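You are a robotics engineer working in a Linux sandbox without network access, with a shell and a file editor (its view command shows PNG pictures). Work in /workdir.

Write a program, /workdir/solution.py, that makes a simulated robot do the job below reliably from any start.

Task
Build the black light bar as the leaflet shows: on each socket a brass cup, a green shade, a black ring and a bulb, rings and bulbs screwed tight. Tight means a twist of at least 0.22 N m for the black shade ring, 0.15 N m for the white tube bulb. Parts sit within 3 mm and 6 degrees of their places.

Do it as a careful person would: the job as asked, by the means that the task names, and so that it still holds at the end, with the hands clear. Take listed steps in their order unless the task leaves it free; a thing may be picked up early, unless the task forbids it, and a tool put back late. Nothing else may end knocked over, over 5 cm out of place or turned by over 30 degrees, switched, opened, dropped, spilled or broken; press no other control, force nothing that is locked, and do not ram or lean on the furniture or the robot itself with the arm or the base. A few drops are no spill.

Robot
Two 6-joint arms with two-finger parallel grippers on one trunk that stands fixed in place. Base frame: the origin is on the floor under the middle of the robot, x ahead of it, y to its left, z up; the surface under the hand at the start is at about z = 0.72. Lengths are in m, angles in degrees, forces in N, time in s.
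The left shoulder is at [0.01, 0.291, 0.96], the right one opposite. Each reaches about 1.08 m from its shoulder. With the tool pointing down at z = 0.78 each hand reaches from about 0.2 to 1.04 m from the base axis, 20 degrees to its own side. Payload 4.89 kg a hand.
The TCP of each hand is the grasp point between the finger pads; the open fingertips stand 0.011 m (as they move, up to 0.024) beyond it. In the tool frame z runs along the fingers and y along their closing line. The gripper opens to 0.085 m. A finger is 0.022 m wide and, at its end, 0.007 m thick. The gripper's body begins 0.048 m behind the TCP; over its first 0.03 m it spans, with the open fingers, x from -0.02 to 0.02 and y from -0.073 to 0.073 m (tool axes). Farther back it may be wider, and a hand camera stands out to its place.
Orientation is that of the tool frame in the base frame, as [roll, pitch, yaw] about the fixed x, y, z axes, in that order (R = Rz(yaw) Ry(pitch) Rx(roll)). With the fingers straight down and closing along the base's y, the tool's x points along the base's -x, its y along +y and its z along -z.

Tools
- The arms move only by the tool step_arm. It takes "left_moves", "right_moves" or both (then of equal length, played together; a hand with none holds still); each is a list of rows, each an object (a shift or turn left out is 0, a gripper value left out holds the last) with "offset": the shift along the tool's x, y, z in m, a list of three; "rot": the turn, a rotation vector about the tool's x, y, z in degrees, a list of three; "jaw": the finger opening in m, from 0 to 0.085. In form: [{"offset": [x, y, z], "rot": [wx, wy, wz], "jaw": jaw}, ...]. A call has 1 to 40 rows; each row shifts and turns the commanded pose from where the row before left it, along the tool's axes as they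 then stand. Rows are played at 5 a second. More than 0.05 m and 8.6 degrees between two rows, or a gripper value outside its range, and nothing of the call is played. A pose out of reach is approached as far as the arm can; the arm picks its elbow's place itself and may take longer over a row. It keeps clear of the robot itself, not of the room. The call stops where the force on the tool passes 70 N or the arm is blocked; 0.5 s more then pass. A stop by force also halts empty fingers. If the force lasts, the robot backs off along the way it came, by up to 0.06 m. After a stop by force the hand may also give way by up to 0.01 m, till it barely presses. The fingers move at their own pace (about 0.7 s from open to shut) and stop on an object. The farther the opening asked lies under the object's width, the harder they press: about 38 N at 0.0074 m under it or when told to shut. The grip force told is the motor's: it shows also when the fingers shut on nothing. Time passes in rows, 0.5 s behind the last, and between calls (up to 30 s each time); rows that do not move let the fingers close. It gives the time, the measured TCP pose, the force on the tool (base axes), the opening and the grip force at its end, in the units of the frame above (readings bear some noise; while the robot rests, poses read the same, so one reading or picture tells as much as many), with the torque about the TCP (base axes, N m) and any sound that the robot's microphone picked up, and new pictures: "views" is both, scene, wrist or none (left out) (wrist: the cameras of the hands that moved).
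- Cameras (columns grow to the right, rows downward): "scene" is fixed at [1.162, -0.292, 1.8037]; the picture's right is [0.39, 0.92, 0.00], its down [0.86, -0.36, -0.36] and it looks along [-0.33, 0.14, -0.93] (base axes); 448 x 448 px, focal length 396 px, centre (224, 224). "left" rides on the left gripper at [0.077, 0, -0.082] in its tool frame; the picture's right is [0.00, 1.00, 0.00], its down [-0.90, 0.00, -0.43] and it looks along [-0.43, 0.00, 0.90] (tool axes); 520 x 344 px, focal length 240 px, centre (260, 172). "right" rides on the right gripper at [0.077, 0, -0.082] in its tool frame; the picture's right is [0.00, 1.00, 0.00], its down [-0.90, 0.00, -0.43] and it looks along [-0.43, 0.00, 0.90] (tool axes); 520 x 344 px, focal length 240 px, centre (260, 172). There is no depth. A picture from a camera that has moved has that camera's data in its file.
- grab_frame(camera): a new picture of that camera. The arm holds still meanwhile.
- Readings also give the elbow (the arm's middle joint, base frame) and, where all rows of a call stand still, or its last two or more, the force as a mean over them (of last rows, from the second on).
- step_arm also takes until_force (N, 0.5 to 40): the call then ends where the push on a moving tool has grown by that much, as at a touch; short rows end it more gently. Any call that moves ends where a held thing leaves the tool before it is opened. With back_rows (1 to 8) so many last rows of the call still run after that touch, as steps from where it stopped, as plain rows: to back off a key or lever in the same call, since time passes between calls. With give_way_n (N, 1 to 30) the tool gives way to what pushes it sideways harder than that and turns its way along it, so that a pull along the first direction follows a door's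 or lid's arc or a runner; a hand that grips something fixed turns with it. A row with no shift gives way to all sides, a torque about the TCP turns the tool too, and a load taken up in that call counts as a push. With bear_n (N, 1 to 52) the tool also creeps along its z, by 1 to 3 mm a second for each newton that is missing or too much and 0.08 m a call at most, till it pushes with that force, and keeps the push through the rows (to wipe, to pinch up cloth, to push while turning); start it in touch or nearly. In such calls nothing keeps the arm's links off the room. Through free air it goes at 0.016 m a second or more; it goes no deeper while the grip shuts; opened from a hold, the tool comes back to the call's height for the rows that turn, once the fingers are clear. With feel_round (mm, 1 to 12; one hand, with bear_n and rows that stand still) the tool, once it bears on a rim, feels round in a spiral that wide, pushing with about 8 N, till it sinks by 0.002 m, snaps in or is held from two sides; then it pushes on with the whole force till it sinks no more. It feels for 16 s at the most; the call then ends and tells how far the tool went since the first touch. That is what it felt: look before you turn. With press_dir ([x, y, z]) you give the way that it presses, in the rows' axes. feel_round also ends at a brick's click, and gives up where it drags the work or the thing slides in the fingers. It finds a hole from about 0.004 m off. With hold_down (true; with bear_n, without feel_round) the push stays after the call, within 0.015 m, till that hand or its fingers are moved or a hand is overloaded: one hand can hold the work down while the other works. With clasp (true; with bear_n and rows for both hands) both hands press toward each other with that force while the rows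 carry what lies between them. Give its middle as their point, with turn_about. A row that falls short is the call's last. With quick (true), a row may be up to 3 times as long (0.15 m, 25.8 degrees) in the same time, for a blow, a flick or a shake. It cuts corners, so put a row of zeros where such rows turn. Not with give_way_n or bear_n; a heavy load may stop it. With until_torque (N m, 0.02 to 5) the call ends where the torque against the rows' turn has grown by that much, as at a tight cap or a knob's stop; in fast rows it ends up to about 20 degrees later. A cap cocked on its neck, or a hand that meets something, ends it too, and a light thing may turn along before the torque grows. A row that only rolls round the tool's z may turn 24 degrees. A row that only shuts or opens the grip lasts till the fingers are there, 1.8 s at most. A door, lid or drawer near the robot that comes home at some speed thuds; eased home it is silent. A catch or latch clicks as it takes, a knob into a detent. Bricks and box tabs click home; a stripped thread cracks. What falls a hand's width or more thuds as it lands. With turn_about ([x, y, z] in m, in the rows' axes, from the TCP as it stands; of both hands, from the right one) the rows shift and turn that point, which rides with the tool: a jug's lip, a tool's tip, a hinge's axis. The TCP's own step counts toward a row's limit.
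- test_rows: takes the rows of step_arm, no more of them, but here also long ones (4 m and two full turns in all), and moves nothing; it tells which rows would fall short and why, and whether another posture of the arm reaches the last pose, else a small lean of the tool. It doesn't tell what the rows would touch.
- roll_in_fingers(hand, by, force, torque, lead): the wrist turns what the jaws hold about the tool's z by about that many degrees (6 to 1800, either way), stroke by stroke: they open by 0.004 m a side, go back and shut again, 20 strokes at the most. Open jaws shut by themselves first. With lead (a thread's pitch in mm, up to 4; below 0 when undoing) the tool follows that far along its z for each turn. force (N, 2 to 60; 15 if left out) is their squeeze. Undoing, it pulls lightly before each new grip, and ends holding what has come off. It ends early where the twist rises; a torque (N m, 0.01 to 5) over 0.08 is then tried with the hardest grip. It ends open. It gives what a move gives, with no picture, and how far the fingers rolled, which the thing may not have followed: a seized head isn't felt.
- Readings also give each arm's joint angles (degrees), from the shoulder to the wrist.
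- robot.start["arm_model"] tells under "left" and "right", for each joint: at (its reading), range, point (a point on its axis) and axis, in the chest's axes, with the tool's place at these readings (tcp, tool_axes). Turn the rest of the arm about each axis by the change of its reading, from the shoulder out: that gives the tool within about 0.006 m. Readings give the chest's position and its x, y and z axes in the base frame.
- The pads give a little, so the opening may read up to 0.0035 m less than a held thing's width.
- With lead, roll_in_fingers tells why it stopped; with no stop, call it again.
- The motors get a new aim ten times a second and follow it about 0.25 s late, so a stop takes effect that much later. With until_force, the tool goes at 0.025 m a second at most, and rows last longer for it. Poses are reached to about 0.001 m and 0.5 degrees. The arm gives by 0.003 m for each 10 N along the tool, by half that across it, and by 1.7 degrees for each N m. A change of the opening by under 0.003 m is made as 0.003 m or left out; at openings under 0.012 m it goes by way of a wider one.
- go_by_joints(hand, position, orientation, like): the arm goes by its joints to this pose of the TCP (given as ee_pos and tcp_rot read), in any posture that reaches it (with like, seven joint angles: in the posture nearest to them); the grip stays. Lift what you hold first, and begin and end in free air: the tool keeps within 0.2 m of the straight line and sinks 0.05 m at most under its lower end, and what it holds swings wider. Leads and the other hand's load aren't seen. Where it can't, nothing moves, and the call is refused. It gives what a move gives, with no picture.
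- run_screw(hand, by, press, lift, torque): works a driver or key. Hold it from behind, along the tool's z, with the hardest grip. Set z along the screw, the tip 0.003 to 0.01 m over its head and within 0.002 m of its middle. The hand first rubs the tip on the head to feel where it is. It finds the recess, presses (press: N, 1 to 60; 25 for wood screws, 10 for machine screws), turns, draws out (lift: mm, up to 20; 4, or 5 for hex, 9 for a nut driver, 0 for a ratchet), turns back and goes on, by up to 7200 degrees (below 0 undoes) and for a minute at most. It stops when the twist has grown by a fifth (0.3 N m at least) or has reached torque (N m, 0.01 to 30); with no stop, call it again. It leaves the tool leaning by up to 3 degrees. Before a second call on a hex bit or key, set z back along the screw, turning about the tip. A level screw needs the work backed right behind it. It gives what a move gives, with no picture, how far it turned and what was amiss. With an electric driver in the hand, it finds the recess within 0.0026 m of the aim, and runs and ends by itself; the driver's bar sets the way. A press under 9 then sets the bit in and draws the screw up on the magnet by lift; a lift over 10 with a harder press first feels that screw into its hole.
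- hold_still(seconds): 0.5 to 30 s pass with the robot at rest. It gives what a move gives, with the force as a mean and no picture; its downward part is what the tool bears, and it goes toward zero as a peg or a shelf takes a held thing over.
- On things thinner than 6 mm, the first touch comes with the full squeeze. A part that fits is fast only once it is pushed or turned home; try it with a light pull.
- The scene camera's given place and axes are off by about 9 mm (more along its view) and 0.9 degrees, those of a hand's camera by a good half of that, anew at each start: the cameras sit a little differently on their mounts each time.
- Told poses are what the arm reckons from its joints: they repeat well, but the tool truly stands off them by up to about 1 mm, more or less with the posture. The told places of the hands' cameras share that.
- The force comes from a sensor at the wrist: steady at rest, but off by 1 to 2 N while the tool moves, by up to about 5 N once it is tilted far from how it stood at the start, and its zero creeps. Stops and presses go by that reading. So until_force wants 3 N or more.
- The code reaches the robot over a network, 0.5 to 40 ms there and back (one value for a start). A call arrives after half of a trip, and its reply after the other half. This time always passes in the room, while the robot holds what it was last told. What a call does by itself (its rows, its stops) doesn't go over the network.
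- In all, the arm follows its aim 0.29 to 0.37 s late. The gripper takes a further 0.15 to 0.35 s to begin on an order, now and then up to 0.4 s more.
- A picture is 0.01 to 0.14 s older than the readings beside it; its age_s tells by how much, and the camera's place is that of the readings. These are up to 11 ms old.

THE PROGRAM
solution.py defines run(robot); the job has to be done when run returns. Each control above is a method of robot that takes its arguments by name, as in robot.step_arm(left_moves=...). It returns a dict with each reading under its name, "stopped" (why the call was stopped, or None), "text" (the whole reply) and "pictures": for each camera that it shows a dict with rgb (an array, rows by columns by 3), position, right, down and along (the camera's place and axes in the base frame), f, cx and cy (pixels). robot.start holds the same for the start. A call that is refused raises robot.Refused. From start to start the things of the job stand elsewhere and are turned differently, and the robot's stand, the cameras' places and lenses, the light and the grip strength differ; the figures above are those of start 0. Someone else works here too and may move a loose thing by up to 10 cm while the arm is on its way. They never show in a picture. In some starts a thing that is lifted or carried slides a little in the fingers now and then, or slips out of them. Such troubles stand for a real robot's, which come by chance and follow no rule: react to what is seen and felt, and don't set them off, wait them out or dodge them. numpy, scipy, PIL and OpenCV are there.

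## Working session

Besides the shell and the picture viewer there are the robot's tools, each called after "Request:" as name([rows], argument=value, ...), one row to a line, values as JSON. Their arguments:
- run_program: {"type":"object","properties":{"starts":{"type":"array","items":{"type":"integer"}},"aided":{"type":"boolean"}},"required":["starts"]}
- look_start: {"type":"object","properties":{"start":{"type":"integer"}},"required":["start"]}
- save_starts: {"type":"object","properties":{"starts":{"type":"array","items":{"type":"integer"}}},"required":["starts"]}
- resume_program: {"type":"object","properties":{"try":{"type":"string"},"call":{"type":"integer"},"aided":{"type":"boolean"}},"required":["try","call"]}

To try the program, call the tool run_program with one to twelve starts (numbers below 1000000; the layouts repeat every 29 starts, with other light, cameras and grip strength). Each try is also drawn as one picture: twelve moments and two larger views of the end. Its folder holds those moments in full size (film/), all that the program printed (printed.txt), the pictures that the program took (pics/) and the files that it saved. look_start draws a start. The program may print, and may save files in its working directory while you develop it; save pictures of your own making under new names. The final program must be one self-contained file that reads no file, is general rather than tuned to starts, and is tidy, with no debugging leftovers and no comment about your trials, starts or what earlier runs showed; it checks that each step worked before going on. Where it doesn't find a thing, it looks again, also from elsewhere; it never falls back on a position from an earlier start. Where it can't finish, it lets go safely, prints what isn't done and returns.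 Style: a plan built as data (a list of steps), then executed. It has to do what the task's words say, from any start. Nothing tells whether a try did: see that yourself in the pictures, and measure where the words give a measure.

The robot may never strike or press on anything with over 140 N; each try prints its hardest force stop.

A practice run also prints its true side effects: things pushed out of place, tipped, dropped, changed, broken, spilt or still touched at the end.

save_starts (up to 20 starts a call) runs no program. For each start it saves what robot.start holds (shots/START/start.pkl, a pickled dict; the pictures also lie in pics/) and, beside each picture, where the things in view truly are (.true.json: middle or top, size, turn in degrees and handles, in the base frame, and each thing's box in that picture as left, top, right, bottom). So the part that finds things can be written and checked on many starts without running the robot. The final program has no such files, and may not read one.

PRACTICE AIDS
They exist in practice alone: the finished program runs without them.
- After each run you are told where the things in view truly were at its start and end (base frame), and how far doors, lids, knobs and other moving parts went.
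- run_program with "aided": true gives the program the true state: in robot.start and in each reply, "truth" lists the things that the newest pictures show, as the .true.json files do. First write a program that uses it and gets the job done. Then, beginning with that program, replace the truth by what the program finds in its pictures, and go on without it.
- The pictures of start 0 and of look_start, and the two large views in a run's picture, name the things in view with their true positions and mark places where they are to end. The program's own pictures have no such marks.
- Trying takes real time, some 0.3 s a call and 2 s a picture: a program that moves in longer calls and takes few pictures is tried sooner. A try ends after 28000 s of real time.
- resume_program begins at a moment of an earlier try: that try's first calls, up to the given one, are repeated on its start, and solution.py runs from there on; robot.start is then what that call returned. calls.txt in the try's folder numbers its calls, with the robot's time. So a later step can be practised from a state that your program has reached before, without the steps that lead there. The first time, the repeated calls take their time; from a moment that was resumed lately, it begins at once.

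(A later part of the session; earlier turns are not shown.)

```bash
cd /workdir && cat src/d_vision.py src/e_hand.py
```

```text
# -------------------------------------------------------------------------- vision

LIKELY, SEEN, GOOD = 0.36, 0.48, 0.62       # agreements: worth a closer look, there, and well fitted


@dataclass(eq=False)
class Mount:
    """How a camera truly sits, in the frame in which it is told to sit."""
    pose: np.ndarray

    @property
    def middle(self):
        return np.zeros(3)


class Match(NamedTuple):
    """Edge points of a thing, in its own frame, and the lines in a picture on which they were seen."""
    view: "View"
    thing: Thing
    points: np.ndarray
    pixels: np.ndarray
    normals: np.ndarray
    weights: np.ndarray

    def misses(self):
        return ((self.view.pixels(place(self.thing.pose, self.points)) - self.pixels) * self.normals).sum(1)


class View:
    """A picture, the camera that took it, and balls round the parts of the robot that may be in the way."""

    def __init__(self, picture, mount, shields):
        self.told = frame(np.stack([picture[name] for name in ("right", "down", "along")], 1), picture["position"])
        self.mount, self.shields = mount, shields
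        self.focal, self.centre = picture["f"], np.array([picture["cx"], picture["cy"]]) - 0.5
        self.rgb = cv2.GaussianBlur(np.asarray(picture["rgb"], np.float32), (0, 0), 0.6)

    @property
    def pose(self):
        return self.told @ self.mount.pose

    @property
    def eye(self):
        return self.pose[:3, 3]

    def pixels(self, points):
        seen = local(self.pose, points)
        return seen[..., :2] / np.maximum(seen[..., 2:], 1e-3) * self.focal + self.centre

    def scale(self, point):
        """Pixels to the metre at a point."""
        return self.focal / max(local(self.pose, point)[2], 0.03)

    def sample(self, image, pixels):
        return cv2.remap(image, pixels.astype(np.float32), None, cv2.INTER_LINEAR, borderMode=cv2.BORDER_REPLICATE)

    def frames(self, pixels):
        return ((pixels > 2) & (pixels < np.array(self.rgb.shape[1::-1]) - 3)).all(-1)

    def shows(self, points, things, margin=-0.0004):
        """Which points are in the picture and hidden neither by the robot nor by one of the things."""
        free = self.frames(self.pixels(points))
        away = np.linalg.norm(points - self.eye, axis=1)
        rays = (points - self.eye) / away[:, None]
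        for centres, radii, solid in [(*self.shields, None)] + [(t.middle[None], KINDS[t.kind].size, t) for t in things]:
            along = rays @ (centres - self.eye).T
            beside = ((centres - self.eye) ** 2).sum(1) - along ** 2
            if solid is None:
                free &= ~((beside < (radii + margin) ** 2) & (along > 0) & (along < away[:, None])).any(1)
                continue
            crossing = np.flatnonzero(free & (beside[:, 0] < (radii + margin) ** 2) & (along[:, 0] - radii < away))
            depths = np.minimum(along[crossing] + np.linspace(-radii, radii, 90), away[crossing, None] - 0.002)
            free[crossing] = solid.distance(self.eye + depths[..., None] * rays[crossing, None]).min(1) > margin
        return free

    def edges(self, thing, things):
        edges = thing.edges(self.eye)
        return edges.only(self.shows(edges.points, {thing, *things}))

    def match(self, thing, things, reach):
        """Seek each visible edge point of a thing this many pixels to either side of where it should be."""
        points, runs, outs, cues = self.edges(thing, things)
        if not len(points):
            return Match(self, thing, points, np.zeros((0, 2)), np.zeros((0, 2)), np.zeros(0))
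        pixels = self.pixels(points)
        normals = unit(self.pixels(points + 1e-4 * runs) - pixels)[:, ::-1] * (1, -1)
        normals *= np.sign(((self.pixels(points + 1e-4 * outs) - pixels) * normals).sum(1))[:, None]
        offsets = np.arange(-reach - 1.5, reach + 1.6, 0.5)
        across = pixels[:, None] + offsets[:, None] * normals[:, None]
        profile = sum(self.sample(self.rgb, across + side * normals[:, None, ::-1] * (1, -1)) for side in (-1, 0, 1)) / 3
        step = (profile[:, :-4] - profile[:, 4:]) / (profile.mean((1, 2), keepdims=True) + 12)
        step = np.where(cues.any(1)[:, None], np.einsum("nmc,nc->nm", step, cues), np.abs(step).mean(2))
        before, here, after, offsets = step[:, :-2], step[:, 1:-1], step[:, 2:], offsets[3:-3]
        peaks = np.where((here >= before) & (here > after), here, 0)
        best = np.arange(len(points)), (np.tanh(peaks / 0.4) * np.exp(-(offsets / reach) ** 2 / 2)).argmax(1)
        fine = (before - after)[best] / np.minimum(4 * (before + after - 2 * here)[best], -1e-6)
        found = pixels + (offsets[best[1]] + np.clip(fine, -0.25, 0.25))[:, None] * normals
        weights = np.clip((peaks[best] - 0.03) / 0.12, 0, 1)
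        return Match(self, thing, local(thing.pose, points), found, normals, weights)

    def agreement(self, thing, things, least=0.25):
        """The share of a thing's visible edges that the picture bears out; lower where less than the least share shows."""
        if thing.dim:
            return float(self.likeness(thing, things, np.zeros((1, 3)))[0])
        match = self.match(thing, things, 2)
        slack = max(0.8, 0.0009 * self.scale(thing.middle))
        borne = np.minimum(2 * match.weights, 1) * np.exp(-(match.misses() / slack) ** 2 / 2)
        return float(borne.sum() / max(len(borne), least * len(thing.edges(self.eye).points)))

    def shading(self, thing):
        """Points on and around a black thing, and how dark each is, as a log, for three amounts of gloss on its top."""
        size, ahead = KINDS[thing.kind].size, unit(thing.middle - self.eye)
        disc = patch((0, 0), 1.5 * size, size / 8)
        disc = disc[np.linalg.norm(disc, axis=1) < 1.5 * size]
        rays = unit(place(shift(thing.middle) @ swing(Z, ahead), disc) - self.eye)
        depths = np.linalg.norm(thing.middle - self.eye) + np.linspace(-size, size, 60)
        along = self.eye + depths[:, None] * rays[:, None]
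        inside = thing.distance(along) < 0.0003
        hit, surface = inside.any(1), along[np.arange(len(rays)), inside.argmax(1)]
        lit = hit & (thing.distance(surface + 0.002 * Z) > 0.0007)
        ground = self.eye + rays * (TABLE - self.eye[2]) / np.minimum(rays[:, 2:], -0.1)
        beside = np.maximum(np.linalg.norm((ground - thing.middle)[:, :2], axis=1) - 0.8 * size, 0)
        shade = np.where(hit, 1.5, 0.75 * np.exp(-beside / 0.008))
        return np.where(hit[:, None], surface, ground), np.where(lit[:, None], (0.1, 0.35, 0.7), shade[:, None])

    def likeness(self, thing, things, offsets, thin=1):
        """How much the picture is like the shading of a black thing that is shifted by each of the offsets, from 0 to 1."""
        points, tones = (column[::thin] for column in self.shading(thing))
        if things:
            shown = self.shows(points, [other for other in things if other is not thing], 0.006)
            if shown.mean() < 0.4:
                return np.zeros(len(offsets))
            points, tones = points[shown], tones[shown]
        pixels = self.pixels(points + offsets[:, None])
        logs = np.log(self.sample(self.rgb, pixels) + 8)
        slopes = np.linalg.qr(np.c_[np.ones(len(tones)), pixels[0]])[0]
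        light, shades = (rows - rows @ slopes @ slopes.T for rows in (logs.mean(2), tones.T))
        contrast = -light @ shades.T / (shades ** 2).sum(1)
        explained = ((unit(light) @ unit(shades).T) ** 2 * np.clip(contrast / 0.5, 0, 1)).max(1)
        warmth = (logs[..., 0] - logs[..., 2])[:, tones[:, -1] > 0.4].mean(1)
        return explained * np.clip((0.3 - warmth) / 0.15, 0, 1) * self.frames(pixels).mean(1)

    def search(self, kind, rests, spots, count):
        """The poses, each a resting pose shifted to one of the spots, at which a thing's edges stand out most."""
        sort = KINDS[kind]
        spots = spots[self.frames(self.pixels(spots + place(rests[0], sort.middle * Z)))]
        if not len(spots):
            return []
        span = np.linalg.norm(self.eye - (spots.mean(0) + TABLE * Z))
        logs = np.log(cv2.GaussianBlur(self.rgb, (0, 0), max(0.3, 0.3 * sort.grid * self.focal / span)) + 12)
        tiles = np.unique(np.floor((spots - spots.min(0)) / (0.2 * span)), axis=0, return_inverse=True)[1].ravel()
        scores = np.zeros((len(spots), len(rests)))
        for tile, (index, rest) in product(range(tiles.max() + 1), enumerate(rests)):
            group = spots[tiles == tile]
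            thing = Thing(kind, shift(group.mean(0)) @ rest)
            if thing.dim:
                scores[tiles == tile, index] = self.likeness(thing, [], group - group.mean(0), thin=3)
                continue
            edges = thing.edges(self.eye)
            edges = edges.only(np.linspace(0, len(edges.points) - 1, 48).astype(int))
            inner, outer = (self.pixels(edges.points + side * sort.grid * edges.outs + (group - group.mean(0))[:, None])
                            for side in (-0.8, 0.8))
            step = self.sample(logs, inner) - self.sample(logs, outer)
            step = np.where(edges.cues.any(1), np.einsum("snc,nc->sn", step, edges.cues), np.abs(step.sum(2)) / 5)
            scores[tiles == tile, index] = (np.tanh(step / 0.2) * self.frames(outer)).mean(1)
        poses, best = [], scores.max(1)
        while len(poses) < count and best.max() > 0.1:
            spot = best.argmax()
            poses.append(shift(spots[spot]) @ rests[scores[spot].argmax()])
            best[np.linalg.norm(spots - spots[spot], axis=1) < 0.5 * sort.size] = 0
        return poses


class Freedom(NamedTuple):
    """How far something may be off: along and about three axes, in metres and degrees."""
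    shifts: tuple
    turns: tuple
    axes: np.ndarray = np.eye(3)


ON_TABLE = Freedom((0.02, 0.02, 0.0001), (0.03, 0.03, 15))
ROUGHLY = Freedom((0.02, 0.02, 0.02), (0.03, 0.03, 15))
NEARLY_FIXED = Freedom((0.004, 0.004, 0.0001), (0.03, 0.03, 0.3))
IN_BLOCK = Freedom((0.003, 0.003, 0.0001), (1, 1, 0.1))
ON_SOCKET = Freedom((0.002, 0.002, 0.01), (4, 4, 0.1))
ANYHOW = Freedom((0.01, 0.01, 0.01), (15, 15, 15))
HAND_CAMERA = Freedom((0.006, 0.006, 0.006), (0.6, 0.6, 0.6))
SCENE_CAMERA = Freedom((0.01, 0.01, 0.02), (1.0, 1.0, 1.0))


class Fit:
    """Moves things and camera mounts, within their freedom, until they agree with the edges in pictures."""

    def __init__(self, freedoms):
        self.freedoms = freedoms
        self.slots = {body: slice(6 * index, 6 * index + 6) for index, body in enumerate(freedoms)}
        self.starts = {body: (body.pose, body.middle) for body in freedoms}
        self.spread = np.concatenate([np.r_[f.shifts, np.radians(f.turns)] for f in freedoms.values()])
        self.state = np.zeros(len(self.spread))

    def slopes(self, match):
        """How the misses of a match change with the state."""
        view, thing = match.view, match.thing
        points = place(thing.pose, match.points)
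        seen = local(view.pose, points)
        pull = np.c_[match.normals, -(match.normals * seen[:, :2]).sum(1) / seen[:, 2]] * view.focal / seen[:, 2:]
        slopes = np.zeros((len(points), len(self.state)))
        for body, arms, pulls in ((view.mount, seen, -pull), (thing, points - thing.middle, pull @ view.pose[:3, :3].T)):
            if body in self.slots:
                axes = self.freedoms[body].axes
                slopes[:, self.slots[body]] = np.c_[pulls @ axes, np.cross(arms, pulls) @ axes]
        return slopes * self.spread

    def solve(self, matches, slack):
        """Settle on these matches; one that misses by much more than slack pixels counts for little."""
        for _ in range(4):
            stiffness, load = np.eye(len(self.state)), -self.state
            for match in matches:
                misses, slopes = match.misses(), self.slopes(match)
                weighted = slopes.T * match.weights / (1 + (misses / slack) ** 2)
                stiffness, load = stiffness + weighted @ slopes, load - weighted @ misses
            self.state = self.state + np.linalg.solve(stiffness, load)
            for body, (pose, middle) in self.starts.items():
                offset, spin = (self.state * self.spread)[self.slots[body]].reshape(2, 3) @ self.freedoms[body].axes.T
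                body.pose = shift(offset) @ about(middle, frame(Rotation.from_rotvec(spin).as_matrix())) @ pose

    def run(self, pairs, things, reach):
        """Match and solve in turn on pairs of a view and a thing, from this reach in metres down to a pixel or two."""
        for share in (1.0, 0.6, 0.3, 0.15, 0.0):
            reaches = [max(2.0, np.ceil(share * reach * view.scale(thing.middle))) for view, thing in pairs]
            matches = [view.match(thing, things, pixels) for (view, thing), pixels in zip(pairs, reaches)]
            self.solve(matches, max(reaches) / 4)


def snap(view, thing, others, freedom, reach):
    """Move a thing to where a view shows it, if that is within reach."""
    if thing.dim:
        for step in (reach / 2, reach / 6, reach / 18):
            offsets = patch((0, 0), 2 * step, step)
            likeness = view.likeness(thing, others, offsets)
            thing.pose = shift(offsets[likeness.argmax()] * (likeness.max() > 0)) @ thing.pose
    if not thing.dim or thing.axis[2] < 0.8 or view.scale(thing.middle) > 600:
        Fit({thing: freedom}).run([(view, thing)], others, reach / 3 if thing.dim else reach)


def locate(view, thing, others, freedom, motions, least=0.25):
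    """Fit a thing from where it should be and, till it fits well, from after each of these motions.

    Returns the best agreement and its pose; the thing itself stays as it is."""
    best = 0.0, thing.pose
    for motion in [np.eye(4), *motions]:
        if best[0] < GOOD:
            trial = Thing(thing.kind, motion @ thing.pose)
            snap(view, trial, others, freedom, 0.004)
            best = max(best, (view.agreement(trial, others, least), trial.pose), key=lambda pair: pair[0])
    return best


def nudges(*distances):
    """Level shifts to all sides by each of these distances."""
    return shift([way * distance for distance in distances
                  for way in spokes(np.linspace(0, 2 * np.pi, round(distance / 0.001), endpoint=False))])


def patch(centre, half, step):
    """A square grid of spots on the floor plan."""
    axes = [np.arange(middle - reach, middle + reach + 1e-9, step) for middle, reach in zip(centre[:2], np.broadcast_to(half, 2))]
    return np.stack(np.meshgrid(*axes, [0.0]), -1).reshape(-1, 3)


def overlaps(thing, others):
    if thing.kind not in PARTS:
        return any(other.distance(thing.middle) < 0.01 for other in others)
    centres, radii = thing.balls()
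    if thing.kind == "bulb" and thing.axis[2] > 0.8:
        others = [other for other in others if other.kind != "block"]
    return any((other.distance(centres) - 0.3 * radii).min() < 0 or
               np.linalg.norm(other.middle - thing.middle) < 0.02 for other in others)


def candidates(view, kind, rests, spots, known, count):
    """Things of a kind that a view may show on these spots, each with its agreement, the likeliest first."""
    found = []
    for pose in view.search(kind, rests, spots, count):
        thing = Thing(kind, pose)
        snap(view, thing, known, ROUGHLY if kind == "leaflet" else ON_TABLE, 1.5 * KINDS[kind].grid)
        if not overlaps(thing, known):
            found.append((view.agreement(thing, known, 0.6), thing))
    return sorted(found, key=lambda pair: -pair[0])


# --------------------------------------------------------------------------- motion

class Rig:
    """The robot's controls and its latest readings."""

    def __init__(self, robot):
        self.robot, self.readings = robot, dict(robot.start)

    def call(self, control, **arguments):
        try:
            reply = getattr(self.robot, control)(**arguments)
        except self.robot.Refused as refusal:
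            raise Trouble(f"{control} was refused: {refusal}") from None
        self.readings.update(reply)
        return reply


def eased(length, stride):
    """Shares of a way at which to put rows so that the hand gathers and loses speed gently."""
    times = np.linspace(0, 1, int(1.5 * length / stride + 2.5 * min(length / stride, 1)) + 2)[1:]
    return times ** 2 * (3 - 2 * times)


def between(start, end, shares):
    spin = Rotation.from_matrix(start[:3, :3].T @ end[:3, :3]).as_rotvec()
    axes = start[:3, :3] @ Rotation.from_rotvec(np.outer(shares, spin)).as_matrix()
    return frame(axes, start[:3, 3] + np.outer(shares, end[:3, 3] - start[:3, 3]))


class Hand:
    """One arm and its gripper: where they are, what they hold, and their moves."""

    STILL = {"offset": [0.0, 0.0, 0.0]}
    TURN_AS_LENGTH = 0.0055   # a degree of turn counts as this much way when rows are spaced

    def __init__(self, rig, room, arm):
        self.rig, self.room, self.arm, self.side = rig, room, arm, arm.side
        self.mount = Mount(np.eye(4))
        self.view = self.camera = None                  # the last view, and the camera's pose in the tool frame
        self.held = self.hold = self.grasp = None       # a part, the tool's pose in its frame, and the grasp

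    def reading(self, name):
        return np.array(self.rig.readings[f"{self.side}_{name}"], float)

    @property
    def pose(self):
        return frame(Rotation.from_euler("xyz", self.reading("tcp_rot"), degrees=True).as_matrix(), self.reading("ee_pos"))

    @property
    def joints(self):
        return self.arm.joints(self.pose)

    @property
    def opening(self):
        return min(float(self.reading("opening")), 0.085)

    def balls(self):
        """Balls round the hand and what it holds, in the tool frame."""
        balls = hand_balls(self.opening)
        if self.held:
            centres, radii = Thing(self.held.kind, np.linalg.inv(self.hold)).balls()
            balls = np.r_[balls, np.c_[centres, radii, np.zeros_like(radii)]]
        return balls

    def play(self, rows, **options):
        """Play rows; returns the last reply, whose stop, if any, is the caller's to judge."""
        for first in range(0, len(rows), 40):
            reply = self.rig.call("step_arm", **{f"{self.side}_moves": rows[first:first + 40]}, **options)
            if reply["stopped"]:
                break
        if self.held:
            self.held.pose = self.pose @ np.linalg.inv(self.hold)
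            if "left the tool" in (reply["stopped"] or "") or abs(self.opening - self.grasp.width) > GRIP_SLACK:
                lost, self.held = self.held, None
                raise Trouble(f"the {lost.kind} slipped out of the {self.side} hand")
        return reply

    def follow(self, poses, **options):
        steps = np.linalg.inv(np.r_[self.pose[None], poses[:-1]]) @ poses
        spins = Rotation.from_matrix(steps[:, :3, :3]).as_rotvec(degrees=True)
        reply = self.play([{"offset": step[:3, 3].tolist(), "rot": spin.tolist()} for step, spin in zip(steps, spins)], **options)
        if reply["stopped"] and not options:
            raise Trouble(f"the {self.side} arm stopped: {reply['stopped']}")
        return reply

    def line(self, goal, stride=0.015):
        """Go straight to a pose through free air."""
        length, turned = gap(self.pose, goal)
        self.follow(between(self.pose, goal, eased(length + turned * self.TURN_AS_LENGTH, stride)))

    def feel(self, goal, force):
        """Go slowly and straight toward a pose; returns whether something was touched on the way."""
        count = int(gap(self.pose, goal)[0] / 0.003) + 1
        return bool(self.follow(between(self.pose, goal, np.arange(1, count + 1) / count), until_force=force)["stopped"])

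    def sweep(self, way):
        """Go through joint postures, coming to rest at each."""
        for start, end in zip(way, way[1:]):
            shares = np.linspace(0, 1, 25)
            tools = self.arm.tool(start + shares[:, None] * (end - start))
            gone = np.r_[0, np.cumsum([max(length, turned * self.TURN_AS_LENGTH) for length, turned in map(gap, tools, tools[1:])])]
            if gone[-1] > 1e-4:
                shares = np.interp(eased(gone[-1], 0.028 if self.held else 0.04) * gone[-1], gone, shares)
                self.follow(self.arm.tool(start + shares[:, None] * (end - start)))

    def travel(self, goal):
        """Go to a pose by a way that is clear of everything."""
        self.sweep(self.room.route(self.arm, self.joints, self.arm.joints(goal), self.balls(), (self.held,)))
        length, turned = gap(self.pose, goal)
        if length > 0.01 or turned > 3:
            raise Trouble(f"the {self.side} arm fell short by {length * 1000:.0f} mm and {turned:.0f} degrees")

    def park(self):
        if np.abs(self.joints - Arm.PARKED).max() > 2:
            self.travel(self.arm.tool(Arm.PARKED))

    def set_jaw(self, opening):
        if abs(opening - self.opening) > 0.001:
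            self.play([{"jaw": float(np.clip(opening, 0, 0.085))}] + [self.STILL] * 4)

    def grip(self, thing, grasp, pick):
        """Shut the fingers firmly on a part and make sure that it is between them."""
        self.set_jaw(grasp.width - 0.014)
        if abs(self.opening - grasp.width) > GRIP_SLACK:
            found = self.opening
            self.set_jaw(grasp.opening)
            raise Trouble(f"the fingers found {found * 1000:.0f} mm where the {thing.kind} should be")
        off_centre = local(self.pose, pick[:3, 3])[1]
        thing.pose = shift(-off_centre * self.pose[:3, 1]) @ thing.pose
        self.held, self.hold, self.grasp = thing, np.linalg.inv(thing.pose) @ self.pose, grasp

    def release(self, opening):
        self.held = None
        self.set_jaw(opening)

    def shields(self, tool):
        balls = hand_balls(self.opening)
        balls = balls[balls[:, 0] < 0.04]
        return place(tool, balls[:, :3]), balls[:, 3] + 0.0015

    def look(self):
        picture = self.play([self.STILL] * 2, views="wrist")["pictures"][self.side]
        self.view = View(picture, self.mount, self.shields(self.pose))
        self.camera = np.linalg.inv(self.pose) @ self.view.told
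        return self.view

    def sight(self, tool):
        """The geometry of the view that the camera would have with the tool at this pose."""
        view = copy(self.view)
        view.told, view.shields = tool @ self.camera, self.shields(tool)
        return view

    def back_off(self):
        """Rise from wherever the fingers are to where they are over everything on the table."""
        poses = shift(np.arange(0.005, 0.17, 0.005)[:, None] * way_out(self.pose)) @ self.pose
        poses = poses[(poses[:, 2, 3] < TABLE + 0.2) & np.logical_and.accumulate(self.arm.in_range(self.arm.joints(poses)))]
        if len(poses):
            self.line(poses[-1], 0.008)


def make_way(hands, worker):
    """Only one arm is over the table at a time."""
    for hand in hands:
        if hand is not worker:
            hand.park()
```

```bash
cd /workdir && cat src/f_survey.py
```

```text
# ---------------------------------------------------------------- finding the things

WORK_AREA = (0.7, 0.0), (0.45, 0.8)         # middle and half size of the floor plan that the arms can reach


def find_bar(view, centre, half):
    """The bar is where three sockets stand in a row. Returns its agreement and the bar as it appears."""
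    spots = patch(centre, half, KINDS["socket"].grid)
    sockets = [thing.pose[:3, 3] for _, thing in candidates(view, "socket", [STANDING], spots, [], 14)]
    found = []
    for a, b in combinations(sockets, 2):
        steps = np.linalg.norm(b - a) / (SOCKETS[1] - SOCKETS[0])
        for middle in [(a + b) / 2] if abs(steps - 2) < 0.15 else [a, b] if abs(steps - 1) < 0.08 else []:
            bar = Thing("bar", shift(middle) @ turn(Z, np.degrees(np.arctan2(*(b - a)[1::-1]))))
            Fit({bar: ROUGHLY}).run([(view, bar)], [], 0.006)
            found.append((view.agreement(bar, [], 0.8), bar))
    return max(found, key=lambda pair: pair[0], default=(0.0, None))


def find_more(view, kind, rests, spots, known, count):
    """Up to count things of a kind that a view shows and that are not known yet, each with its agreement."""
    for thing in known:
        spots = spots[thing.distance(spots + place(rests[0], KINDS[kind].middle * Z)) > 0.008]
    found = candidates(view, kind, rests, spots, known, 2 * count + 4)
    if kind == "bulb":
        for block, hole in product([thing for thing in known if thing.kind == "block"], BLOCK_HOLES):
            bulb = Thing(kind, block.pose @ shift((hole, 0, 0.004)))
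            Fit({bulb: IN_BLOCK}).run([(view, bulb)], known, 0.005)
            found.append((view.agreement(bulb, known, 0.6), bulb))
    kept = []
    for agreement, thing in sorted(found, key=lambda pair: -pair[0]):
        if len(kept) < count and not overlaps(thing, [other for _, other in kept]):
            kept.append((agreement, thing))
    return kept


class TableMap:
    """Where the views show bare table, on a grid that runs along and across the bar. The scene view comes first."""

    STEP = 0.01

    def __init__(self, views, bar, things):
        self.pose = bar.pose
        self.along, self.across = np.arange(-80, 81) * self.STEP, np.arange(-70, 71) * self.STEP
        self.points = place(self.pose, np.stack(np.meshgrid(self.along, self.across, [0.0], indexing="ij"), -1)[:, :, 0])
        maps, sample = [], bar.distance(self.points) < 0.12
        for view in views:
            seen = view.shows(self.points.reshape(-1, 3), things, 0.008).reshape(sample.shape)
            colour = np.log(view.sample(cv2.GaussianBlur(view.rgb, (0, 0), 1.0), view.pixels(self.points)) + 8)
            if (seen & sample).sum() > 100:
                colour -= np.median(colour[seen & sample], axis=0)
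                light = colour.mean(-1)
                tint = np.linalg.norm(colour - light[..., None], axis=-1)
                maps.append((seen, seen & (tint < 0.11) & (np.abs(light) < 0.8)))
                sample = maps[0][1]
        self.seen, self.bare = np.any(maps, axis=0)
        near = np.abs(self.along) < 0.45
        self.sides = [self.edge(self.across, [(s[near].T, b[near].T) for s, b in maps], way, 0.25) for way in (-1, 1)]
        self.within = (self.across > self.sides[0][0] + 0.025) & (self.across < self.sides[1][0] - 0.025)
        self.ends = [self.edge(self.along, [(s[:, self.within], b[:, self.within]) for s, b in maps], way, 0.12)
                     for way in (-1, 1)]

    def edge(self, places, maps, way, share):
        """How far the table goes one way, and whether it was seen to end there; the hand cameras are believed first."""
        farthest = 0.0
        for seen, bare in maps[::-1]:
            order = np.flatnonzero((places * way > 0) & (seen.sum(1) >= 18))[::way]
            beyond = bare[order].sum(1) < share * seen[order].sum(1)
            for index in range(3, len(order) - 2):
                if beyond[index:index + 8].all() and not beyond[index - 1] and abs(order[index] - order[index - 1]) == 1:
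                    return places[order[index]] - way * self.STEP / 2, True
            farthest = max([farthest, *np.abs(places[order])])
        return way * farthest, False

    def spots(self, step, inset):
        """Spots on the floor plan that lie this far inside the table's edges."""
        low, high = np.array([(end[0], side[0]) for end, side in zip(self.ends, self.sides)])
        return place(self.pose, patch((low + high) / 2, (high - low) / 2 - inset, step)) * (1, 1, 0)

    def open_spots(self, step):
        """Spots on the table where a part could be, which leaves out the middle of any clutter."""
        spots = self.spots(step, 0.012)
        clutter = cv2.blur((self.seen & ~self.bare).astype(np.float32), (13, 13))
        cells = np.rint((local(self.pose, spots)[:, :2] - (self.along[0], self.across[0])) / self.STEP).astype(int)
        return spots[clutter[tuple(np.clip(cells, 0, np.array(clutter.shape) - 1).T)] < 0.62]

    def bounds(self, things):
        """Places to keep out of: a wall where the table ends, and whatever else stands on it beyond the job."""
        def beyond(way, start, height):
            return Box((0.5, 2.0, height), self.pose @ shift((way * (start + 0.5), 0, 0)))

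        boxes = []
        unknown = (self.seen & ~self.bare)[:, self.within].sum(1) >= 5
        unknown |= self.seen[:, self.within].mean(1) < 0.3
        for way, (end, ends) in zip((-1, 1), self.ends):
            job = max(way * local(self.pose, thing.middle)[0] + min(KINDS[thing.kind].size, 0.06) for thing in things)
            clear = min(way * self.along[unknown & (way * self.along > job + 0.02)], default=0.8) - 0.015
            if ends:
                boxes.append(beyond(way, way * end + 0.033, 2.0))
            if not ends or clear < way * end - 0.06:
                boxes += [beyond(way, clear, 0.1), beyond(way, clear + 0.17, 0.3)]
        return boxes


class Eyes:
    """Finds the things and keeps the room's record of them true."""

    def __init__(self, rig, room, hands):
        self.rig, self.room, self.hands = rig, room, hands
        self.mount = Mount(np.eye(4))
        self.views, self.table, self.phantoms = [], None, []

    def overview(self):
        """The scene camera's view, with both arms parked."""
        for hand in self.hands:
            hand.park()
        picture = self.rig.call("grab_frame", camera="scene")["pictures"]["scene"]
        balls = [hand.arm.balls(hand.joints, hand.balls())[:2] for hand in self.hands]
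        return View(picture, self.mount, [np.concatenate(column) for column in zip(*balls)])

    def survey(self):
        """Find the bar, the furniture of the job and the parts, as exactly as uncalibrated cameras allow."""
        self.views = [self.overview()] + [hand.look() for hand in self.hands]
        things = self.room.things = []
        sightings = (find_bar(view, *WORK_AREA) for view in self.views)
        things += islice((bar for agreement, bar in sightings if agreement > SEEN), 1)
        if not things:
            raise Trouble("the bar is nowhere to be seen")
        self.find_furniture("leaflet", patch(*WORK_AREA, KINDS["leaflet"].grid))
        self.settle()
        self.table = TableMap(self.views, self.room.bar, things)
        self.find_furniture("block", self.table.spots(KINDS["block"].grid, 0.03))
        self.complete(self.views[0], LIKELY)
        self.settle()
        self.map_table()

    def find_furniture(self, kind, spots):
        things = self.room.things
        sightings = (pair for view in self.views for pair in find_more(view, kind, usual_rests(kind), spots, things, 1))
        things += list(islice((thing for agreement, thing in sightings if agreement > SEEN + 0.05), 1))
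        if not self.room.all(kind):
            raise Trouble(f"the {kind} is nowhere to be seen")

    def settle(self, bar=None):
        """Correct the scene camera so that all that it shows stands on the table, and the bar where it is known to be."""
        view, things = self.views[0], self.room.things
        matches = [view.match(thing, things, 2) for thing in things]
        for thing in things:
            if thing.kind not in PARTS:
                thing.pose = shift((TABLE - thing.pose[2, 3]) * Z) @ thing.pose
        freedoms = {self.mount: SCENE_CAMERA, **{thing: ON_TABLE._replace(shifts=(1, 1, 1e-4)) for thing in things}}
        if bar is not None:
            del freedoms[self.room.bar]
            self.room.bar.pose = bar
        fit = Fit(freedoms)
        for slack in (30, 5, 1):
            fit.solve(matches, slack)

    def map_table(self):
        self.table = TableMap(self.views, self.room.bar, self.room.things)
        self.room.bounds = self.table.bounds(self.room.things)
        self.room.spots = self.table.spots(0.02, 0.075)

    def calibrate(self, planner):
        """Learn how the hand cameras sit by looking at the sockets from several sides; then correct the scene camera."""
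        bar = Thing("bar", self.room.bar.pose)
        matches = []
        for hand in self.hands:
            seen = []
            for tool in planner.calibration_views(hand):
                hand.travel(tool)
                view = hand.look()
                agreement, apparent = find_bar(view, bar.middle, 0.23)
                if agreement > SEEN and np.linalg.norm((apparent.middle - bar.middle)[:2]) < 0.07:
                    apparent.pose = apparent.pose @ turn(Z, 180 * (apparent.pose[:3, 0] @ bar.pose[:3, 0] < 0))
                    seen.append(view.match(apparent, [], 2)._replace(thing=bar))
            hand.park()
            if len(seen) < 4:
                raise Trouble(f"the {hand.side} camera saw too little of the sockets")
            matches += seen
        fit = Fit({bar: ON_TABLE._replace(shifts=(1, 1, 1e-4)), **{hand.mount: HAND_CAMERA for hand in self.hands}})
        for slack in (30, 5, 1):
            fit.solve(matches, slack)
        fit.run([(match.view, bar) for match in matches], [], 0.003)
        if np.median([match.view.agreement(bar, []) for match in matches]) < SEEN:
            raise Trouble("the views of the sockets don't agree")
        self.settle(bar.pose)
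        self.map_table()

    def missing(self):
        return [kind for kind in ("shade", "bulb", "cup", "ring") if len(self.room.all(kind)) < len(SOCKETS)]

    def complete(self, view, least, fallen=False, near=None):
        """Add the missing parts that this view shows."""
        things = self.room.things
        for kind in self.missing():
            spots = self.table.open_spots(KINDS[kind].grid)
            if near is not None:
                spots = spots[np.linalg.norm(spots[:, :2] - near[:2], axis=1) < 0.2]
            count = len(SOCKETS) - len(self.room.all(kind))
            found = find_more(view, kind, usual_rests(kind), spots, things, count + len(self.phantoms))
            if fallen and kind in ("cup", "ring"):
                found += find_more(view, kind, yawed(kind, lying(kind))[:180 // KINDS[kind].turn_step], spots, things, count)
            for agreement, thing in sorted(found, key=lambda pair: -pair[0]):
                fooled = view.mount is self.mount and any(np.linalg.norm(thing.middle - p) < 0.02 for p in self.phantoms)
                if agreement > least and kind in self.missing() and not fooled and not overlaps(thing, things):
                    things.append(thing)

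    def refit(self, view, thing, least):
        """Bring a thing on the table to where a view shows it, if that is near where it was."""
        in_block = thing.kind == "bulb" and thing.axis[2] > 0.8
        freedom = IN_BLOCK._replace(shifts=(0.01, 0.01, 1e-4)) if in_block else ON_TABLE
        agreement, pose = locate(view, thing, self.room.without(thing), freedom, nudges(0.006, 0.012))
        if agreement > least:
            thing.pose = pose
        thing.proven |= agreement > GOOD and view.mount is not self.mount
        return agreement > least

    def in_sight(self, view, thing):
        return len(view.edges(thing, self.room.things).points) > 0.5 * len(thing.edges(view.eye).points)

    def look_from(self, hand, tool):
        make_way(self.hands, hand)
        hand.travel(tool)
        return hand.look()

    def look_round(self, view, target):
        """Refit a part and its neighbours from a close view; those that have gone are sought near by."""
        things = self.room.things
        if target.socket is not None:
            self.refit_bar(view)
        near = [thing for thing in self.room.on_table() + self.room.all("block")
                if thing is target or thing.distance(target.middle) < 0.1 and self.in_sight(view, thing)]
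        for thing in near:
            if not self.refit(view, thing, SEEN if thing is target else 0.2) and thing.kind in PARTS:
                self.strike_out(thing)
        if any(thing not in things for thing in near):
            self.complete(view, GOOD, near=target.middle)
            if self.missing():
                raise Trouble(f"a {self.missing()[0]} is not where it was thought to be")

    def strike_out(self, thing):
        self.room.things.remove(thing)
        self.phantoms.append(thing.middle)

    def take_stock(self, planner):
        """Look the whole table over; parts that the scene camera shows poorly or not at all are left to the hand cameras."""
        view = self.overview()
        if self.refit_bar(view) < LIKELY:
            self.seek_bar(view)
        for thing in self.room.on_table():
            if self.in_sight(view, thing) and not self.refit(view, thing, LIKELY):
                self.room.things.remove(thing)
        self.complete(view, SEEN + 0.1)
        self.complete(view, GOOD, fallen=True)
        self.seek(planner)
        self.complete(view, LIKELY, fallen=True)
        if self.missing():
            raise Trouble(f"a {self.missing()[0]} is nowhere to be seen")
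        for thing in self.room.on_table():
            if thing in self.room.things and not thing.proven and view.agreement(thing, self.room.things) < GOOD + 0.1:
                vantage = planner.vantage(self.hands, thing.middle, 0.25)
                if not vantage:
                    self.strike_out(thing)
                    raise Trouble(f"what looks like a {thing.kind} lies out of reach")
                self.look_round(self.look_from(*vantage), thing)

    def seek(self, planner):
        for spot in sorted(self.table.spots(0.2, 0.1), key=lambda spot: np.linalg.norm(spot - self.room.bar.middle)):
            vantage = self.missing() and planner.vantage(self.hands, spot + TABLE * Z)
            if vantage:
                self.complete(self.look_from(*vantage), SEEN + 0.1, fallen=True, near=spot)

    def seek_bar(self, view):
        """Find the bar anew after it has been shifted."""
        bar = self.room.bar
        agreement, found = find_bar(view, bar.middle, 0.3)
        if agreement > SEEN:
            yaw = np.degrees(np.arctan2(*found.pose[1::-1, 0])) + 180 * (found.pose[:3, 0] @ bar.pose[:3, 0] < 0)
            self.room.move_bar(shift(found.middle * (1, 1, 0)) @ STANDING @ turn(Z, yaw))
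            self.refit_bar(view)

    def refit_bar(self, view):
        """Bring the bar, with what is on it, to where a view shows it; returns the agreement."""
        bar = self.room.bar
        agreement, pose = locate(view, bar, self.room.without(bar), NEARLY_FIXED, nudges(0.005), 0.05)
        if agreement > LIKELY:
            self.room.move_bar(pose)
        return agreement

    def refit_hold(self, view, hand):
        """See how the part sits in the fingers; returns the agreement."""
        thing, others = hand.held, [other for other in self.room.things if other is not hand.held]
        best = 0.0, thing.pose
        for slide, reach in ((0.002, 0.003), (0.008, 0.008), (0.015, 0.015)):
            if best[0] < GOOD:
                thing.pose = hand.pose @ np.linalg.inv(hand.hold)
                tilt = 1000 * slide
                freedom = Freedom((slide, 0.0005, slide), (tilt if thing.kind == "shade" else 0.7, tilt, 0.7), hand.pose[:3, :3])
                Fit({thing: freedom}).run([(view, thing)], others, reach)
                best = max(best, (view.agreement(thing, others) - 5 * slide, thing.pose), key=lambda pair: pair[0])
        if best[0] > LIKELY:
            hand.hold = np.linalg.inv(best[1]) @ hand.pose
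        thing.pose = hand.pose @ np.linalg.inv(hand.hold)
        return best[0]

    def seating(self, view, thing):
        """How well, and at what height over the table, a view shows a part on its socket: set down, home or hung up."""
        others, fits = self.room.without(thing), []
        for height in {PARTS[thing.kind].set_down, PARTS[thing.kind].home, SOCKET_TOP}:
            seen = Thing(thing.kind, self.room.seat(thing.socket, height))
            Fit({seen: ON_SOCKET}).run([(view, seen)], others, 0.004)
            fits.append((view.agreement(seen, others), seen.pose[2, 3] - TABLE))
        return max(fits)
```

```bash
cd /workdir && cat src/g_job.py; cat hooks/dev.py hooks/resume.py build.py
```

```text
# -------------------------------------------------------------------------- the job

class Job:
    """The steps of the job. Each checks its own result, raises Trouble if it isn't right, and may be tried again."""

    def __init__(self, robot):
        start = robot.start
        arms = [Arm(side, np.add(start["arm_model"][side]["point"][0], start["chest position"])) for side in ("left", "right")]
        self.rig, self.room = Rig(robot), Room(arms)
        self.hands = [Hand(self.rig, self.room, arm) for arm in arms]
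        self.eyes, self.planner = Eyes(self.rig, self.room, self.hands), Planner(self.room)
        self.calibrated = False

    def hand_of(self, arm):
        """The hand of an arm, the other arm having made way for it."""
        hand = self.hands[self.room.arms.index(arm)]
        make_way(self.hands, hand)
        return hand

    def clear_view(self):
        parked = Arm.PARKED
        for hand in self.hands:
            rise = hand.arm.tool(parked)[2, 3] - hand.pose[2, 3]
            hand.line(shift(max(rise, 0) * Z) @ hand.pose)
            hand.sweep([hand.joints, parked])

    def survey(self):
        self.eyes.survey()

    def calibrate(self):
        self.eyes.calibrate(self.planner)
        self.calibrated = True

    def take_stock(self):
        self.eyes.take_stock(self.planner)

    def make_room(self):
        """Move the parts that would be out of reach behind the shades."""
        for _ in range(2 * len(SOCKETS)):
            move = self.planner.early_move()
            if not move:
                return
            self.carry(move)

    def fit(self, kind, count):
        """Bring parts of a kind to the sockets until this many sit there."""
        for _ in range(8):
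            if len(self.room.seated(kind)) >= count:
                return
            self.carry(self.planner.next_move(kind))
        raise Trouble(f"no {kind} got to its socket")

    def screw(self, kind, count):
        """Screw parts of a kind down until this many are tight; one whose thread doesn't take is set on anew."""
        for _ in range(5):
            self.fit(kind, count)
            slack = [thing for thing in self.room.seated(kind) if not thing.tight]
            if not slack:
                return
            self.tighten(slack[0])
        raise Trouble(f"the {kind} doesn't get tight")

    def carry(self, move):
        """Make one carry, unless a close look at the part shows that it has to be planned anew."""
        hand, before = self.hand_of(move.arm), move.thing.pose
        hand.set_jaw(move.grasp.opening)
        hand.travel(table_tracks(move.pick[None])[0, -1])
        self.eyes.look_round(hand.look(), move.thing)
        move = move.thing in self.room.things and gap(before, move.thing.pose)[0] < 0.015 and self.planner.kept(move, before)
        if move:
            self.take(hand, move)
            if move.socket is None:
                self.put_down(hand, move.drop)
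            else:
                self.put_on(hand, move.socket, move.drop)

    def take(self, hand, move):
        pick, _, near, hover = table_tracks(move.pick[None])[0]
        hand.line(near)
        if hand.feel(pick, 7):
            if gap(hand.pose, pick)[0] > 0.003:
                raise Trouble(f"the fingers met something on the way down to the {move.thing.kind}")
            hand.line(shift(0.001 * way_out(pick)) @ hand.pose)
        hand.grip(move.thing, move.grasp, pick)
        move.thing.socket, move.thing.rolled = None, 0.0
        hand.line(hover, 0.01)

    def put_down(self, hand, drop):
        """Lay the held part on the table."""
        thing = hand.held
        drop, near, _, hover = table_tracks(drop[None])[0]
        hand.travel(hover)
        hand.line(near, 0.01)
        hand.feel(shift(-0.003 * Z) @ drop, 5)
        hand.release(hand.grasp.opening)
        thing.pose = resting(thing)
        hand.line(hover, 0.01)

    def put_on(self, hand, socket, drop):
        """Set the held part on a socket, let go, and see that it sits there.

        A bulb that sinks past the mouth of the thread would only spin there, so it is taken on to another socket."""
        thing, part = hand.held, PARTS[hand.held.kind]
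        while True:
            sunk = self.set_on(hand, socket, drop) < -SEAT_SLACK and thing.kind == "bulb"
            if sunk:
                thing.refused.add(socket)
            untried = [other for other in self.room.open_to(thing) if sunk and other not in thing.refused]
            goal = self.planner.best_socket(hand.arm, thing, hand.hold, untried)
            if not goal:
                break
            self.lift_off(hand, thing)
            socket, drop, _ = goal
        hand.release(release_opening(thing.kind))
        thing.pose, thing.socket, thing.seated = self.room.seat(socket, part.home if untried else part.set_down), socket, not untried
        self.lift_off(hand, thing)
        self.check_seat(hand, thing)

    def set_on(self, hand, socket, drop):
        """Bring the held part down on a socket by sight and by feel; returns how far over its seat it stops."""
        thing = hand.held
        depth = SOCKET_TOP - PARTS[thing.kind].set_down
        for _ in range(3):
            hand.travel(self.planner.socket_view(hand, socket_tracks(thing.kind, drop[None])[0, -1], socket))
            view = hand.look()
            self.eyes.refit_hold(view, hand)
            if self.eyes.refit_bar(view) < LIKELY:
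                raise Trouble("the socket is not where it was")
            cost, drop = self.planner.set_on(hand.arm, thing, hand.hold, socket, like=drop)
            if not np.isfinite(cost):
                raise Trouble(f"the {thing.kind} has shifted too far in the fingers")
            hand.travel(socket_tracks(thing.kind, drop[None])[0, -1])
            short = self.insert(hand, drop, depth)
            if short < depth - 0.004:
                return short
            self.lift_off(hand, thing)
        raise Trouble(f"the {thing.kind} doesn't go onto its socket")

    def insert(self, hand, drop, depth):
        """Lower the held part till it bears, feeling for the opening if that is on the rim; returns how short it stops."""
        hand.line(shift((depth + 0.006) * Z) @ drop, 0.005)
        short = depth + 0.006
        for force in (6, 9):
            if short > 0.003:
                hand.feel(shift(-(short + 0.009) * Z) @ hand.pose, force)
                short = hand.pose[2, 3] - drop[2, 3]
        if short > depth - 0.004:
            hand.play([Hand.STILL] * 5, bear_n=8, feel_round=5, press_dir=(-hand.pose[2, :3]).tolist())
        return hand.pose[2, 3] - drop[2, 3]

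    def lift_off(self, hand, thing):
        """Rise from a part on a socket, with it or without, by as much as takes its foot well over the socket."""
        hand.line(shift(max(TABLE + SOCKET_TOP + 0.015 - thing.pose[2, 3], 0.02) * Z) @ hand.pose, 0.008)

    def seen_height(self, hand, thing):
        """The height at which a part shows on its socket, from a second side if need be; None if it doesn't show."""
        agreement, height = self.eyes.seating(hand.look(), thing)
        vantage = agreement < GOOD and self.planner.vantage([hand], thing.middle, 0.2)
        if vantage:
            hand.travel(vantage[1])
            agreement, height = max((agreement, height), self.eyes.seating(hand.look(), thing))
        return height if agreement > SEEN else None

    def check_seat(self, hand, thing):
        """Look at a part that was just set on. A threaded one that can't be made out is left for the screwing to prove."""
        part, height = PARTS[thing.kind], self.seen_height(hand, thing)
        if height is None and not part.pitch:
            self.room.things.remove(thing)
            raise Trouble(f"the {thing.kind} is not on its socket")
        if height is not None:
            thing.seated = abs(height - part.set_down) < SEAT_SLACK
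            thing.pose = self.room.seat(thing.socket, part.set_down if thing.seated else height)
            if height < part.set_down - SEAT_SLACK:
                self.room.note_refusal(thing)

    def tighten(self, thing):
        """Screw a part down until the twist rises, and make sure that it went all the way."""
        part, hand = PARTS[thing.kind], self.reach_over(thing)
        fast = self.roll(hand, thing)
        hand.line(shift(0.044 * Z) @ hand.pose, 0.008)
        height = self.seen_height(hand, thing)
        if height is not None and height > part.home + SEAT_SLACK:
            thing.pose, thing.rolled = self.room.seat(thing.socket, height), 0.0
            raise Trouble(f"the {thing.kind} still stands {(height - part.home) * 1000:.0f} mm too high")
        thing.tight = thing.seated = fast
        if not fast:
            self.room.note_refusal(thing)

    def reach_over(self, thing):
        """Put open fingers round a part on its socket from above; returns the hand."""
        arm, tool = self.planner.over_socket(thing, self.room.arms)
        hand = self.hand_of(arm)
        hand.set_jaw(PARTS[thing.kind].width + 0.01)
        hand.travel(shift(0.035 * Z) @ tool)
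        self.eyes.refit_bar(hand.look())
        _, tool = self.planner.over_socket(thing, [arm])
        hand.line(shift(0.025 * Z) @ tool, 0.008)
        if hand.feel(tool, 7):
            raise Trouble(f"the fingers met something on the way down to the {thing.kind}")
        return hand

    def roll(self, hand, thing):
        """Turn a part till it withstands its twist twice running; returns False if it goes on turning instead."""
        part = PARTS[thing.kind]
        for _ in range(8):
            reply = self.rig.call("roll_in_fingers", hand=hand.side, by=max(1.1 * part.thread - thing.rolled, 300),
                                  force=18, torque=part.twist, lead=part.pitch)
            stop, rolled = reply["stopped"], reply.get("fingers rolled", 0.0)
            if stop and "torque asked for" not in stop:
                raise Trouble(f"screwing the {thing.kind} stopped: {stop}")
            thing.rolled += rolled
            thing.pose = self.room.seat(thing.socket, max(part.set_down - part.pitch * thing.rolled / 360_000, part.home))
            if stop and rolled < 40:
                return True
            if not stop and thing.rolled > 1.3 * part.thread:
                break
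        return False

    def withdraw(self):
        for hand in self.hands:
            hand.park()

    def let_go(self):
        """After trouble: get the fingers clear, and lay down what they hold."""
        for hand in self.hands:
            if not hand.held:
                hand.set_jaw(min(hand.opening + 0.004, 0.085))
            hand.back_off()
            if hand.held:
                self.eyes.refit_hold(hand.look(), hand)
                self.put_down(hand, self.planner.set_down(hand.arm, hand.held, hand.grasp._replace(pose=hand.hold)))

    def recover(self):
        self.let_go()
        if self.calibrated:
            self.take_stock()


def resting(thing):
    """The pose in which a part that is let go just over the table comes to rest."""
    spot = shift(thing.middle * (1, 1, 0))
    if thing.axis[2] > 0.8:
        return spot @ STANDING
    return spot @ turn(Z, np.degrees(np.arctan2(thing.axis[1], thing.axis[0]))) @ lying(thing.kind)


class Step(NamedTuple):
    title: str
    action: object
    arguments: tuple = ()


def build_plan():
    """The leaflet's order: all cups, all shades, the rings, the bulbs."""
    plan = [Step("move the arms out of the view", Job.clear_view),
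            Step("find the bar and the parts", Job.survey),
            Step("calibrate the cameras", Job.calibrate),
            Step("make sure of every part", Job.take_stock)]
    for kind, part in PARTS.items():
        if kind == "shade":
            plan.append(Step("move the parts that the shades would shut in", Job.make_room))
        for count, which in enumerate(("first", "second", "third"), 1):
            plan.append(Step(f"put on the {which} {kind}", Job.fit, (kind, count)))
            if part.pitch:
                plan.append(Step(f"screw the {which} {kind} tight", Job.screw, (kind, count)))
    return plan + [Step("move the hands clear", Job.withdraw)]


def attempt(job, step, tries=5):
    """Do a step, recovering from trouble between tries; returns whether it is done."""
    for number in range(tries):
        try:
            if number:
                job.recover()
            step.action(job, *step.arguments)
            return True
        except Trouble as trouble:
            print(f"Trouble with '{step.title}': {trouble}.")
    return False


def run(robot):
    job, plan = Job(robot), build_plan()
    for index, step in enumerate(plan):
        if not attempt(job, step):
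            for action in (job.let_go, job.withdraw):
                try:
                    action()
                except Trouble as trouble:
                    print(f"While letting go: {trouble}.")
            print("Not done: " + "; ".join(left.title for left in plan[index:]) + ".")
            return
    print("The light bar is built.")
# development hook: logs to log.txt, pickles views; never part of the final program
import pickle,time,functools,sys
np.set_printoptions(precision=4,suppress=True,linewidth=200)
_LOG=open('log.txt','w');_T0=time.time();_S={'truth':[],'n':0,'job':None,'pic':0}
_NAMES={'brass socket cup':'cup','green enamel shade':'shade','black shade ring':'ring','white tube bulb':'bulb','bulb block':'block','leaflet':'leaflet','black light bar':'bar'}
def log(*a):
    j=_S['job'];print(f"[{_S['n']} {j.rig.readings.get('time_s',0):.0f}s/{time.time()-_T0:.0f}]",*a,file=_LOG,flush=True)
def terr(t):
    c=[x for x in _S['truth'] if _NAMES.get(x['name'])==t.kind]
    if not c: return '-'
    x=min(c,key=lambda x:np.linalg.norm(np.array(x['centre'])-t.middle))
    return f"{np.round((t.middle-x['centre'])*1000,1)} tilt {angle(t.axis,Z):.0f}/{x['tilt']}"
_call=Rig.call
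def call(self,control,**kw):
    r=_call(self,control,**kw);_S['n']+=1
    if r.get('pictures'):
        _S['truth']=r.get('truth',[]);_S['lastpics']=r['pictures']
    if r['stopped'] or control=='roll_in_fingers' or 'sound' in str(r.keys()):
        s=kw.get('hand') or ('left' if 'left_moves' in kw else 'right')
        log('   ',control,{k:v for k,v in kw.items() if not k.endswith('moves') and k!='press_dir'},(r['stopped'] or '').replace('the force on the tool changed by as much as was asked','TOUCH').split('; the commanded')[0],r.get(s+'_ee_pos'),r.get(s+'_tcp_rot'),'F',r.get(s+'_wrist_force'),'jaw',r.get(s+'_opening'),{k:v for k,v in r.items() if not k.startswith(('left','right','chest','pictures','text','truth','time_s','stopped'))})
    return r
Rig.call=call
_vinit=View.__init__
def vinit(self,picture,mount,shields):
    _vinit(self,picture,mount,shields);j=_S['job'];self.n=_S['n']
    pickle.dump(dict(picture=picture,mount=mount.pose,shields=shields,truth=_S['truth'],things=[(t.kind,t.pose,t.socket) for t in j.room.things],state=[dict(vars(t)) for t in j.room.things],
        hands=[(h.side,h.pose,h.opening,h.held and j.room.things.index(h.held),h.hold) for h in j.hands]),open(f"view{_S['n']:04d}.pkl",'wb'))
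View.__init__=vinit
_jinit=Job.__init__
def jinit(self,robot): _jinit(self,robot);_S['job']=self
Job.__init__=jinit
def wrap(cls,name,after):
    f=getattr(cls,name)
    @functools.wraps(f)
    def g(*a,**k):
        r=f(*a,**k);after(r,*a,**k);return r
    setattr(cls,name,g)
def _room(r,e,*a):
    for t in e.room.things: log('   ',t.kind,t.middle,f'{e.views[0].agreement(t,e.room.things):.2f}',terr0(t))
    log('   table',e.table.sides,e.table.ends,[(b.pose[1,3].round(3),b.half[2]) for b in e.room.bounds])
    for m in [e.mount]+[h.mount for h in e.hands]: log('   mount',m.pose[:3,3]*1000,Rotation.from_matrix(m.pose[:3,:3]).as_rotvec(degrees=True))
def terr0(t):
    k=_S['truth'];_S['truth']=_S.get('t0',[]);r=terr(t);_S['truth']=k;return r
wrap(Eyes,'overview',lambda r,e:_S.update(t0=_S['truth']))
wrap(Eyes,'calibrate',_room);wrap(Eyes,'take_stock',lambda r,e,p:log('   stock',[(t.kind,t.middle.round(3).tolist()) for t in e.room.on_table()]))
wrap(Eyes,'strike_out',lambda r,e,t:log('    STRUCK',t.kind,t.middle))
wrap(Job,'tighten',lambda r,j,t:log('    TIGHT' if t.tight else '    NOTTIGHT',t.kind,t.socket,t.rolled))
wrap(Eyes,'refit',lambda r,e,v,t,l:log('    refit',t.kind,r,f'{v.agreement(t,e.room.things):.2f}',t.middle,terr(t)))
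wrap(Eyes,'refit_bar',lambda r,e,v:log('    bar',f'{r:.2f}',e.room.bar.middle,f'{np.degrees(np.arctan2(*e.room.bar.pose[1::-1,0])):.2f}'))
def _hold(r,e,v,h):
    nom=Thing(h.held.kind,h.pose@np.linalg.inv(_S['hold0']))
    log('    hold',h.held.kind,f'{r:.2f}','slide',(h.held.middle-nom.middle)@h.pose[:3,:3]*1000,f'{angle(h.held.axis,nom.axis):.1f}deg','err',terr(h.held))
wrap(Eyes,'refit_hold',_hold)
wrap(Eyes,'seating',lambda r,e,v,t:log('    seating',t.kind,t.socket,np.round(r,4),terr(t)))
wrap(Planner,'next_move',lambda m,*a:log('  move',m.thing.kind,m.thing.middle,m.arm.side,f'cost {m.cost:.1f} pitch {angle(m.pick[:3,2],-Z):.0f} open {m.grasp.opening:.3f} socket',m.socket))
wrap(Planner,'early_move',lambda m,*a:m and log('  early',m.thing.kind,m.thing.middle,m.arm.side,f'cost {m.cost:.1f}',m.drop[:3,3]))
wrap(Hand,'grip',lambda r,h,t,g,p:(log('    grip',h.opening),_S.update(hold0=h.hold)))
wrap(Job,'insert',lambda r,j,h,d,dp:log('    insert',(h.pose[:3,3]-d[:3,3])*1000,h.reading('wrist_force')))
_attempt=attempt
def attempt(job,step,tries=5):
    log(step.title);return _attempt(job,step,tries)
_print=print
def print(*a,**k):
    if not k: log('!!!',*a)
    _print(*a,**k)
# development: continue from the state of an earlier run
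import glob as _glob,re as _re
def restore(job,rdir,call):
    def ld(f): d=pickle.load(open(f,'rb'));d['n']=int(_re.findall(r'(\d+)\.pkl',f)[0]);return d
    ds=[ld(f) for f in sorted(_glob.glob(f'/workdir/runs/{rdir}/view*.pkl'))];_S['n']=call
    first=[d for d in ds if np.abs(d['mount']-np.eye(4)).max()>0 and d['picture']['rgb'].shape[1]!=448][0]
    last=[d for d in ds if d['n']<=max(call,first['n'])][-1]
    for d in ds:
        p=d['picture']
        if p['rgb'].shape[1]==448: job.eyes.mount.pose=d['mount'];continue
        k=int(np.argmin([np.linalg.norm(h[1][:3,3]-p['position']) for h in d['hands']]));h=job.hands[k]
        if np.abs(d['mount']-np.eye(4)).max()>0: h.mount.pose=d['mount']
        h.view=View.__new__(View);_vinit(h.view,p,h.mount,d['shields']);h.camera=np.linalg.inv(d['hands'][k][1])@h.view.told
    job.eyes.views=[]
    for d,m in zip(ds[:3],[job.eyes.mount]+[h.mount for h in job.hands]):
        v=View.__new__(View);_vinit(v,d['picture'],m,d['shields']);job.eyes.views.append(v)
    job.room.things=[Thing(**t) for t in first['state']];job.eyes.map_table();job.room.things=[Thing(**t) for t in last['state']]
    job.calibrated=True
import glob,sys
src=''.join(open(f).read() for f in sorted(glob.glob('/workdir/src/*.py')))
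open('/workdir/prog.py','w').write(src)
if len(sys.argv)>1:
    open('/workdir/solution.py','w').write(src+''.join('\n\n'+open(f).read() for f in sys.argv[1:] if f!='final'))
```

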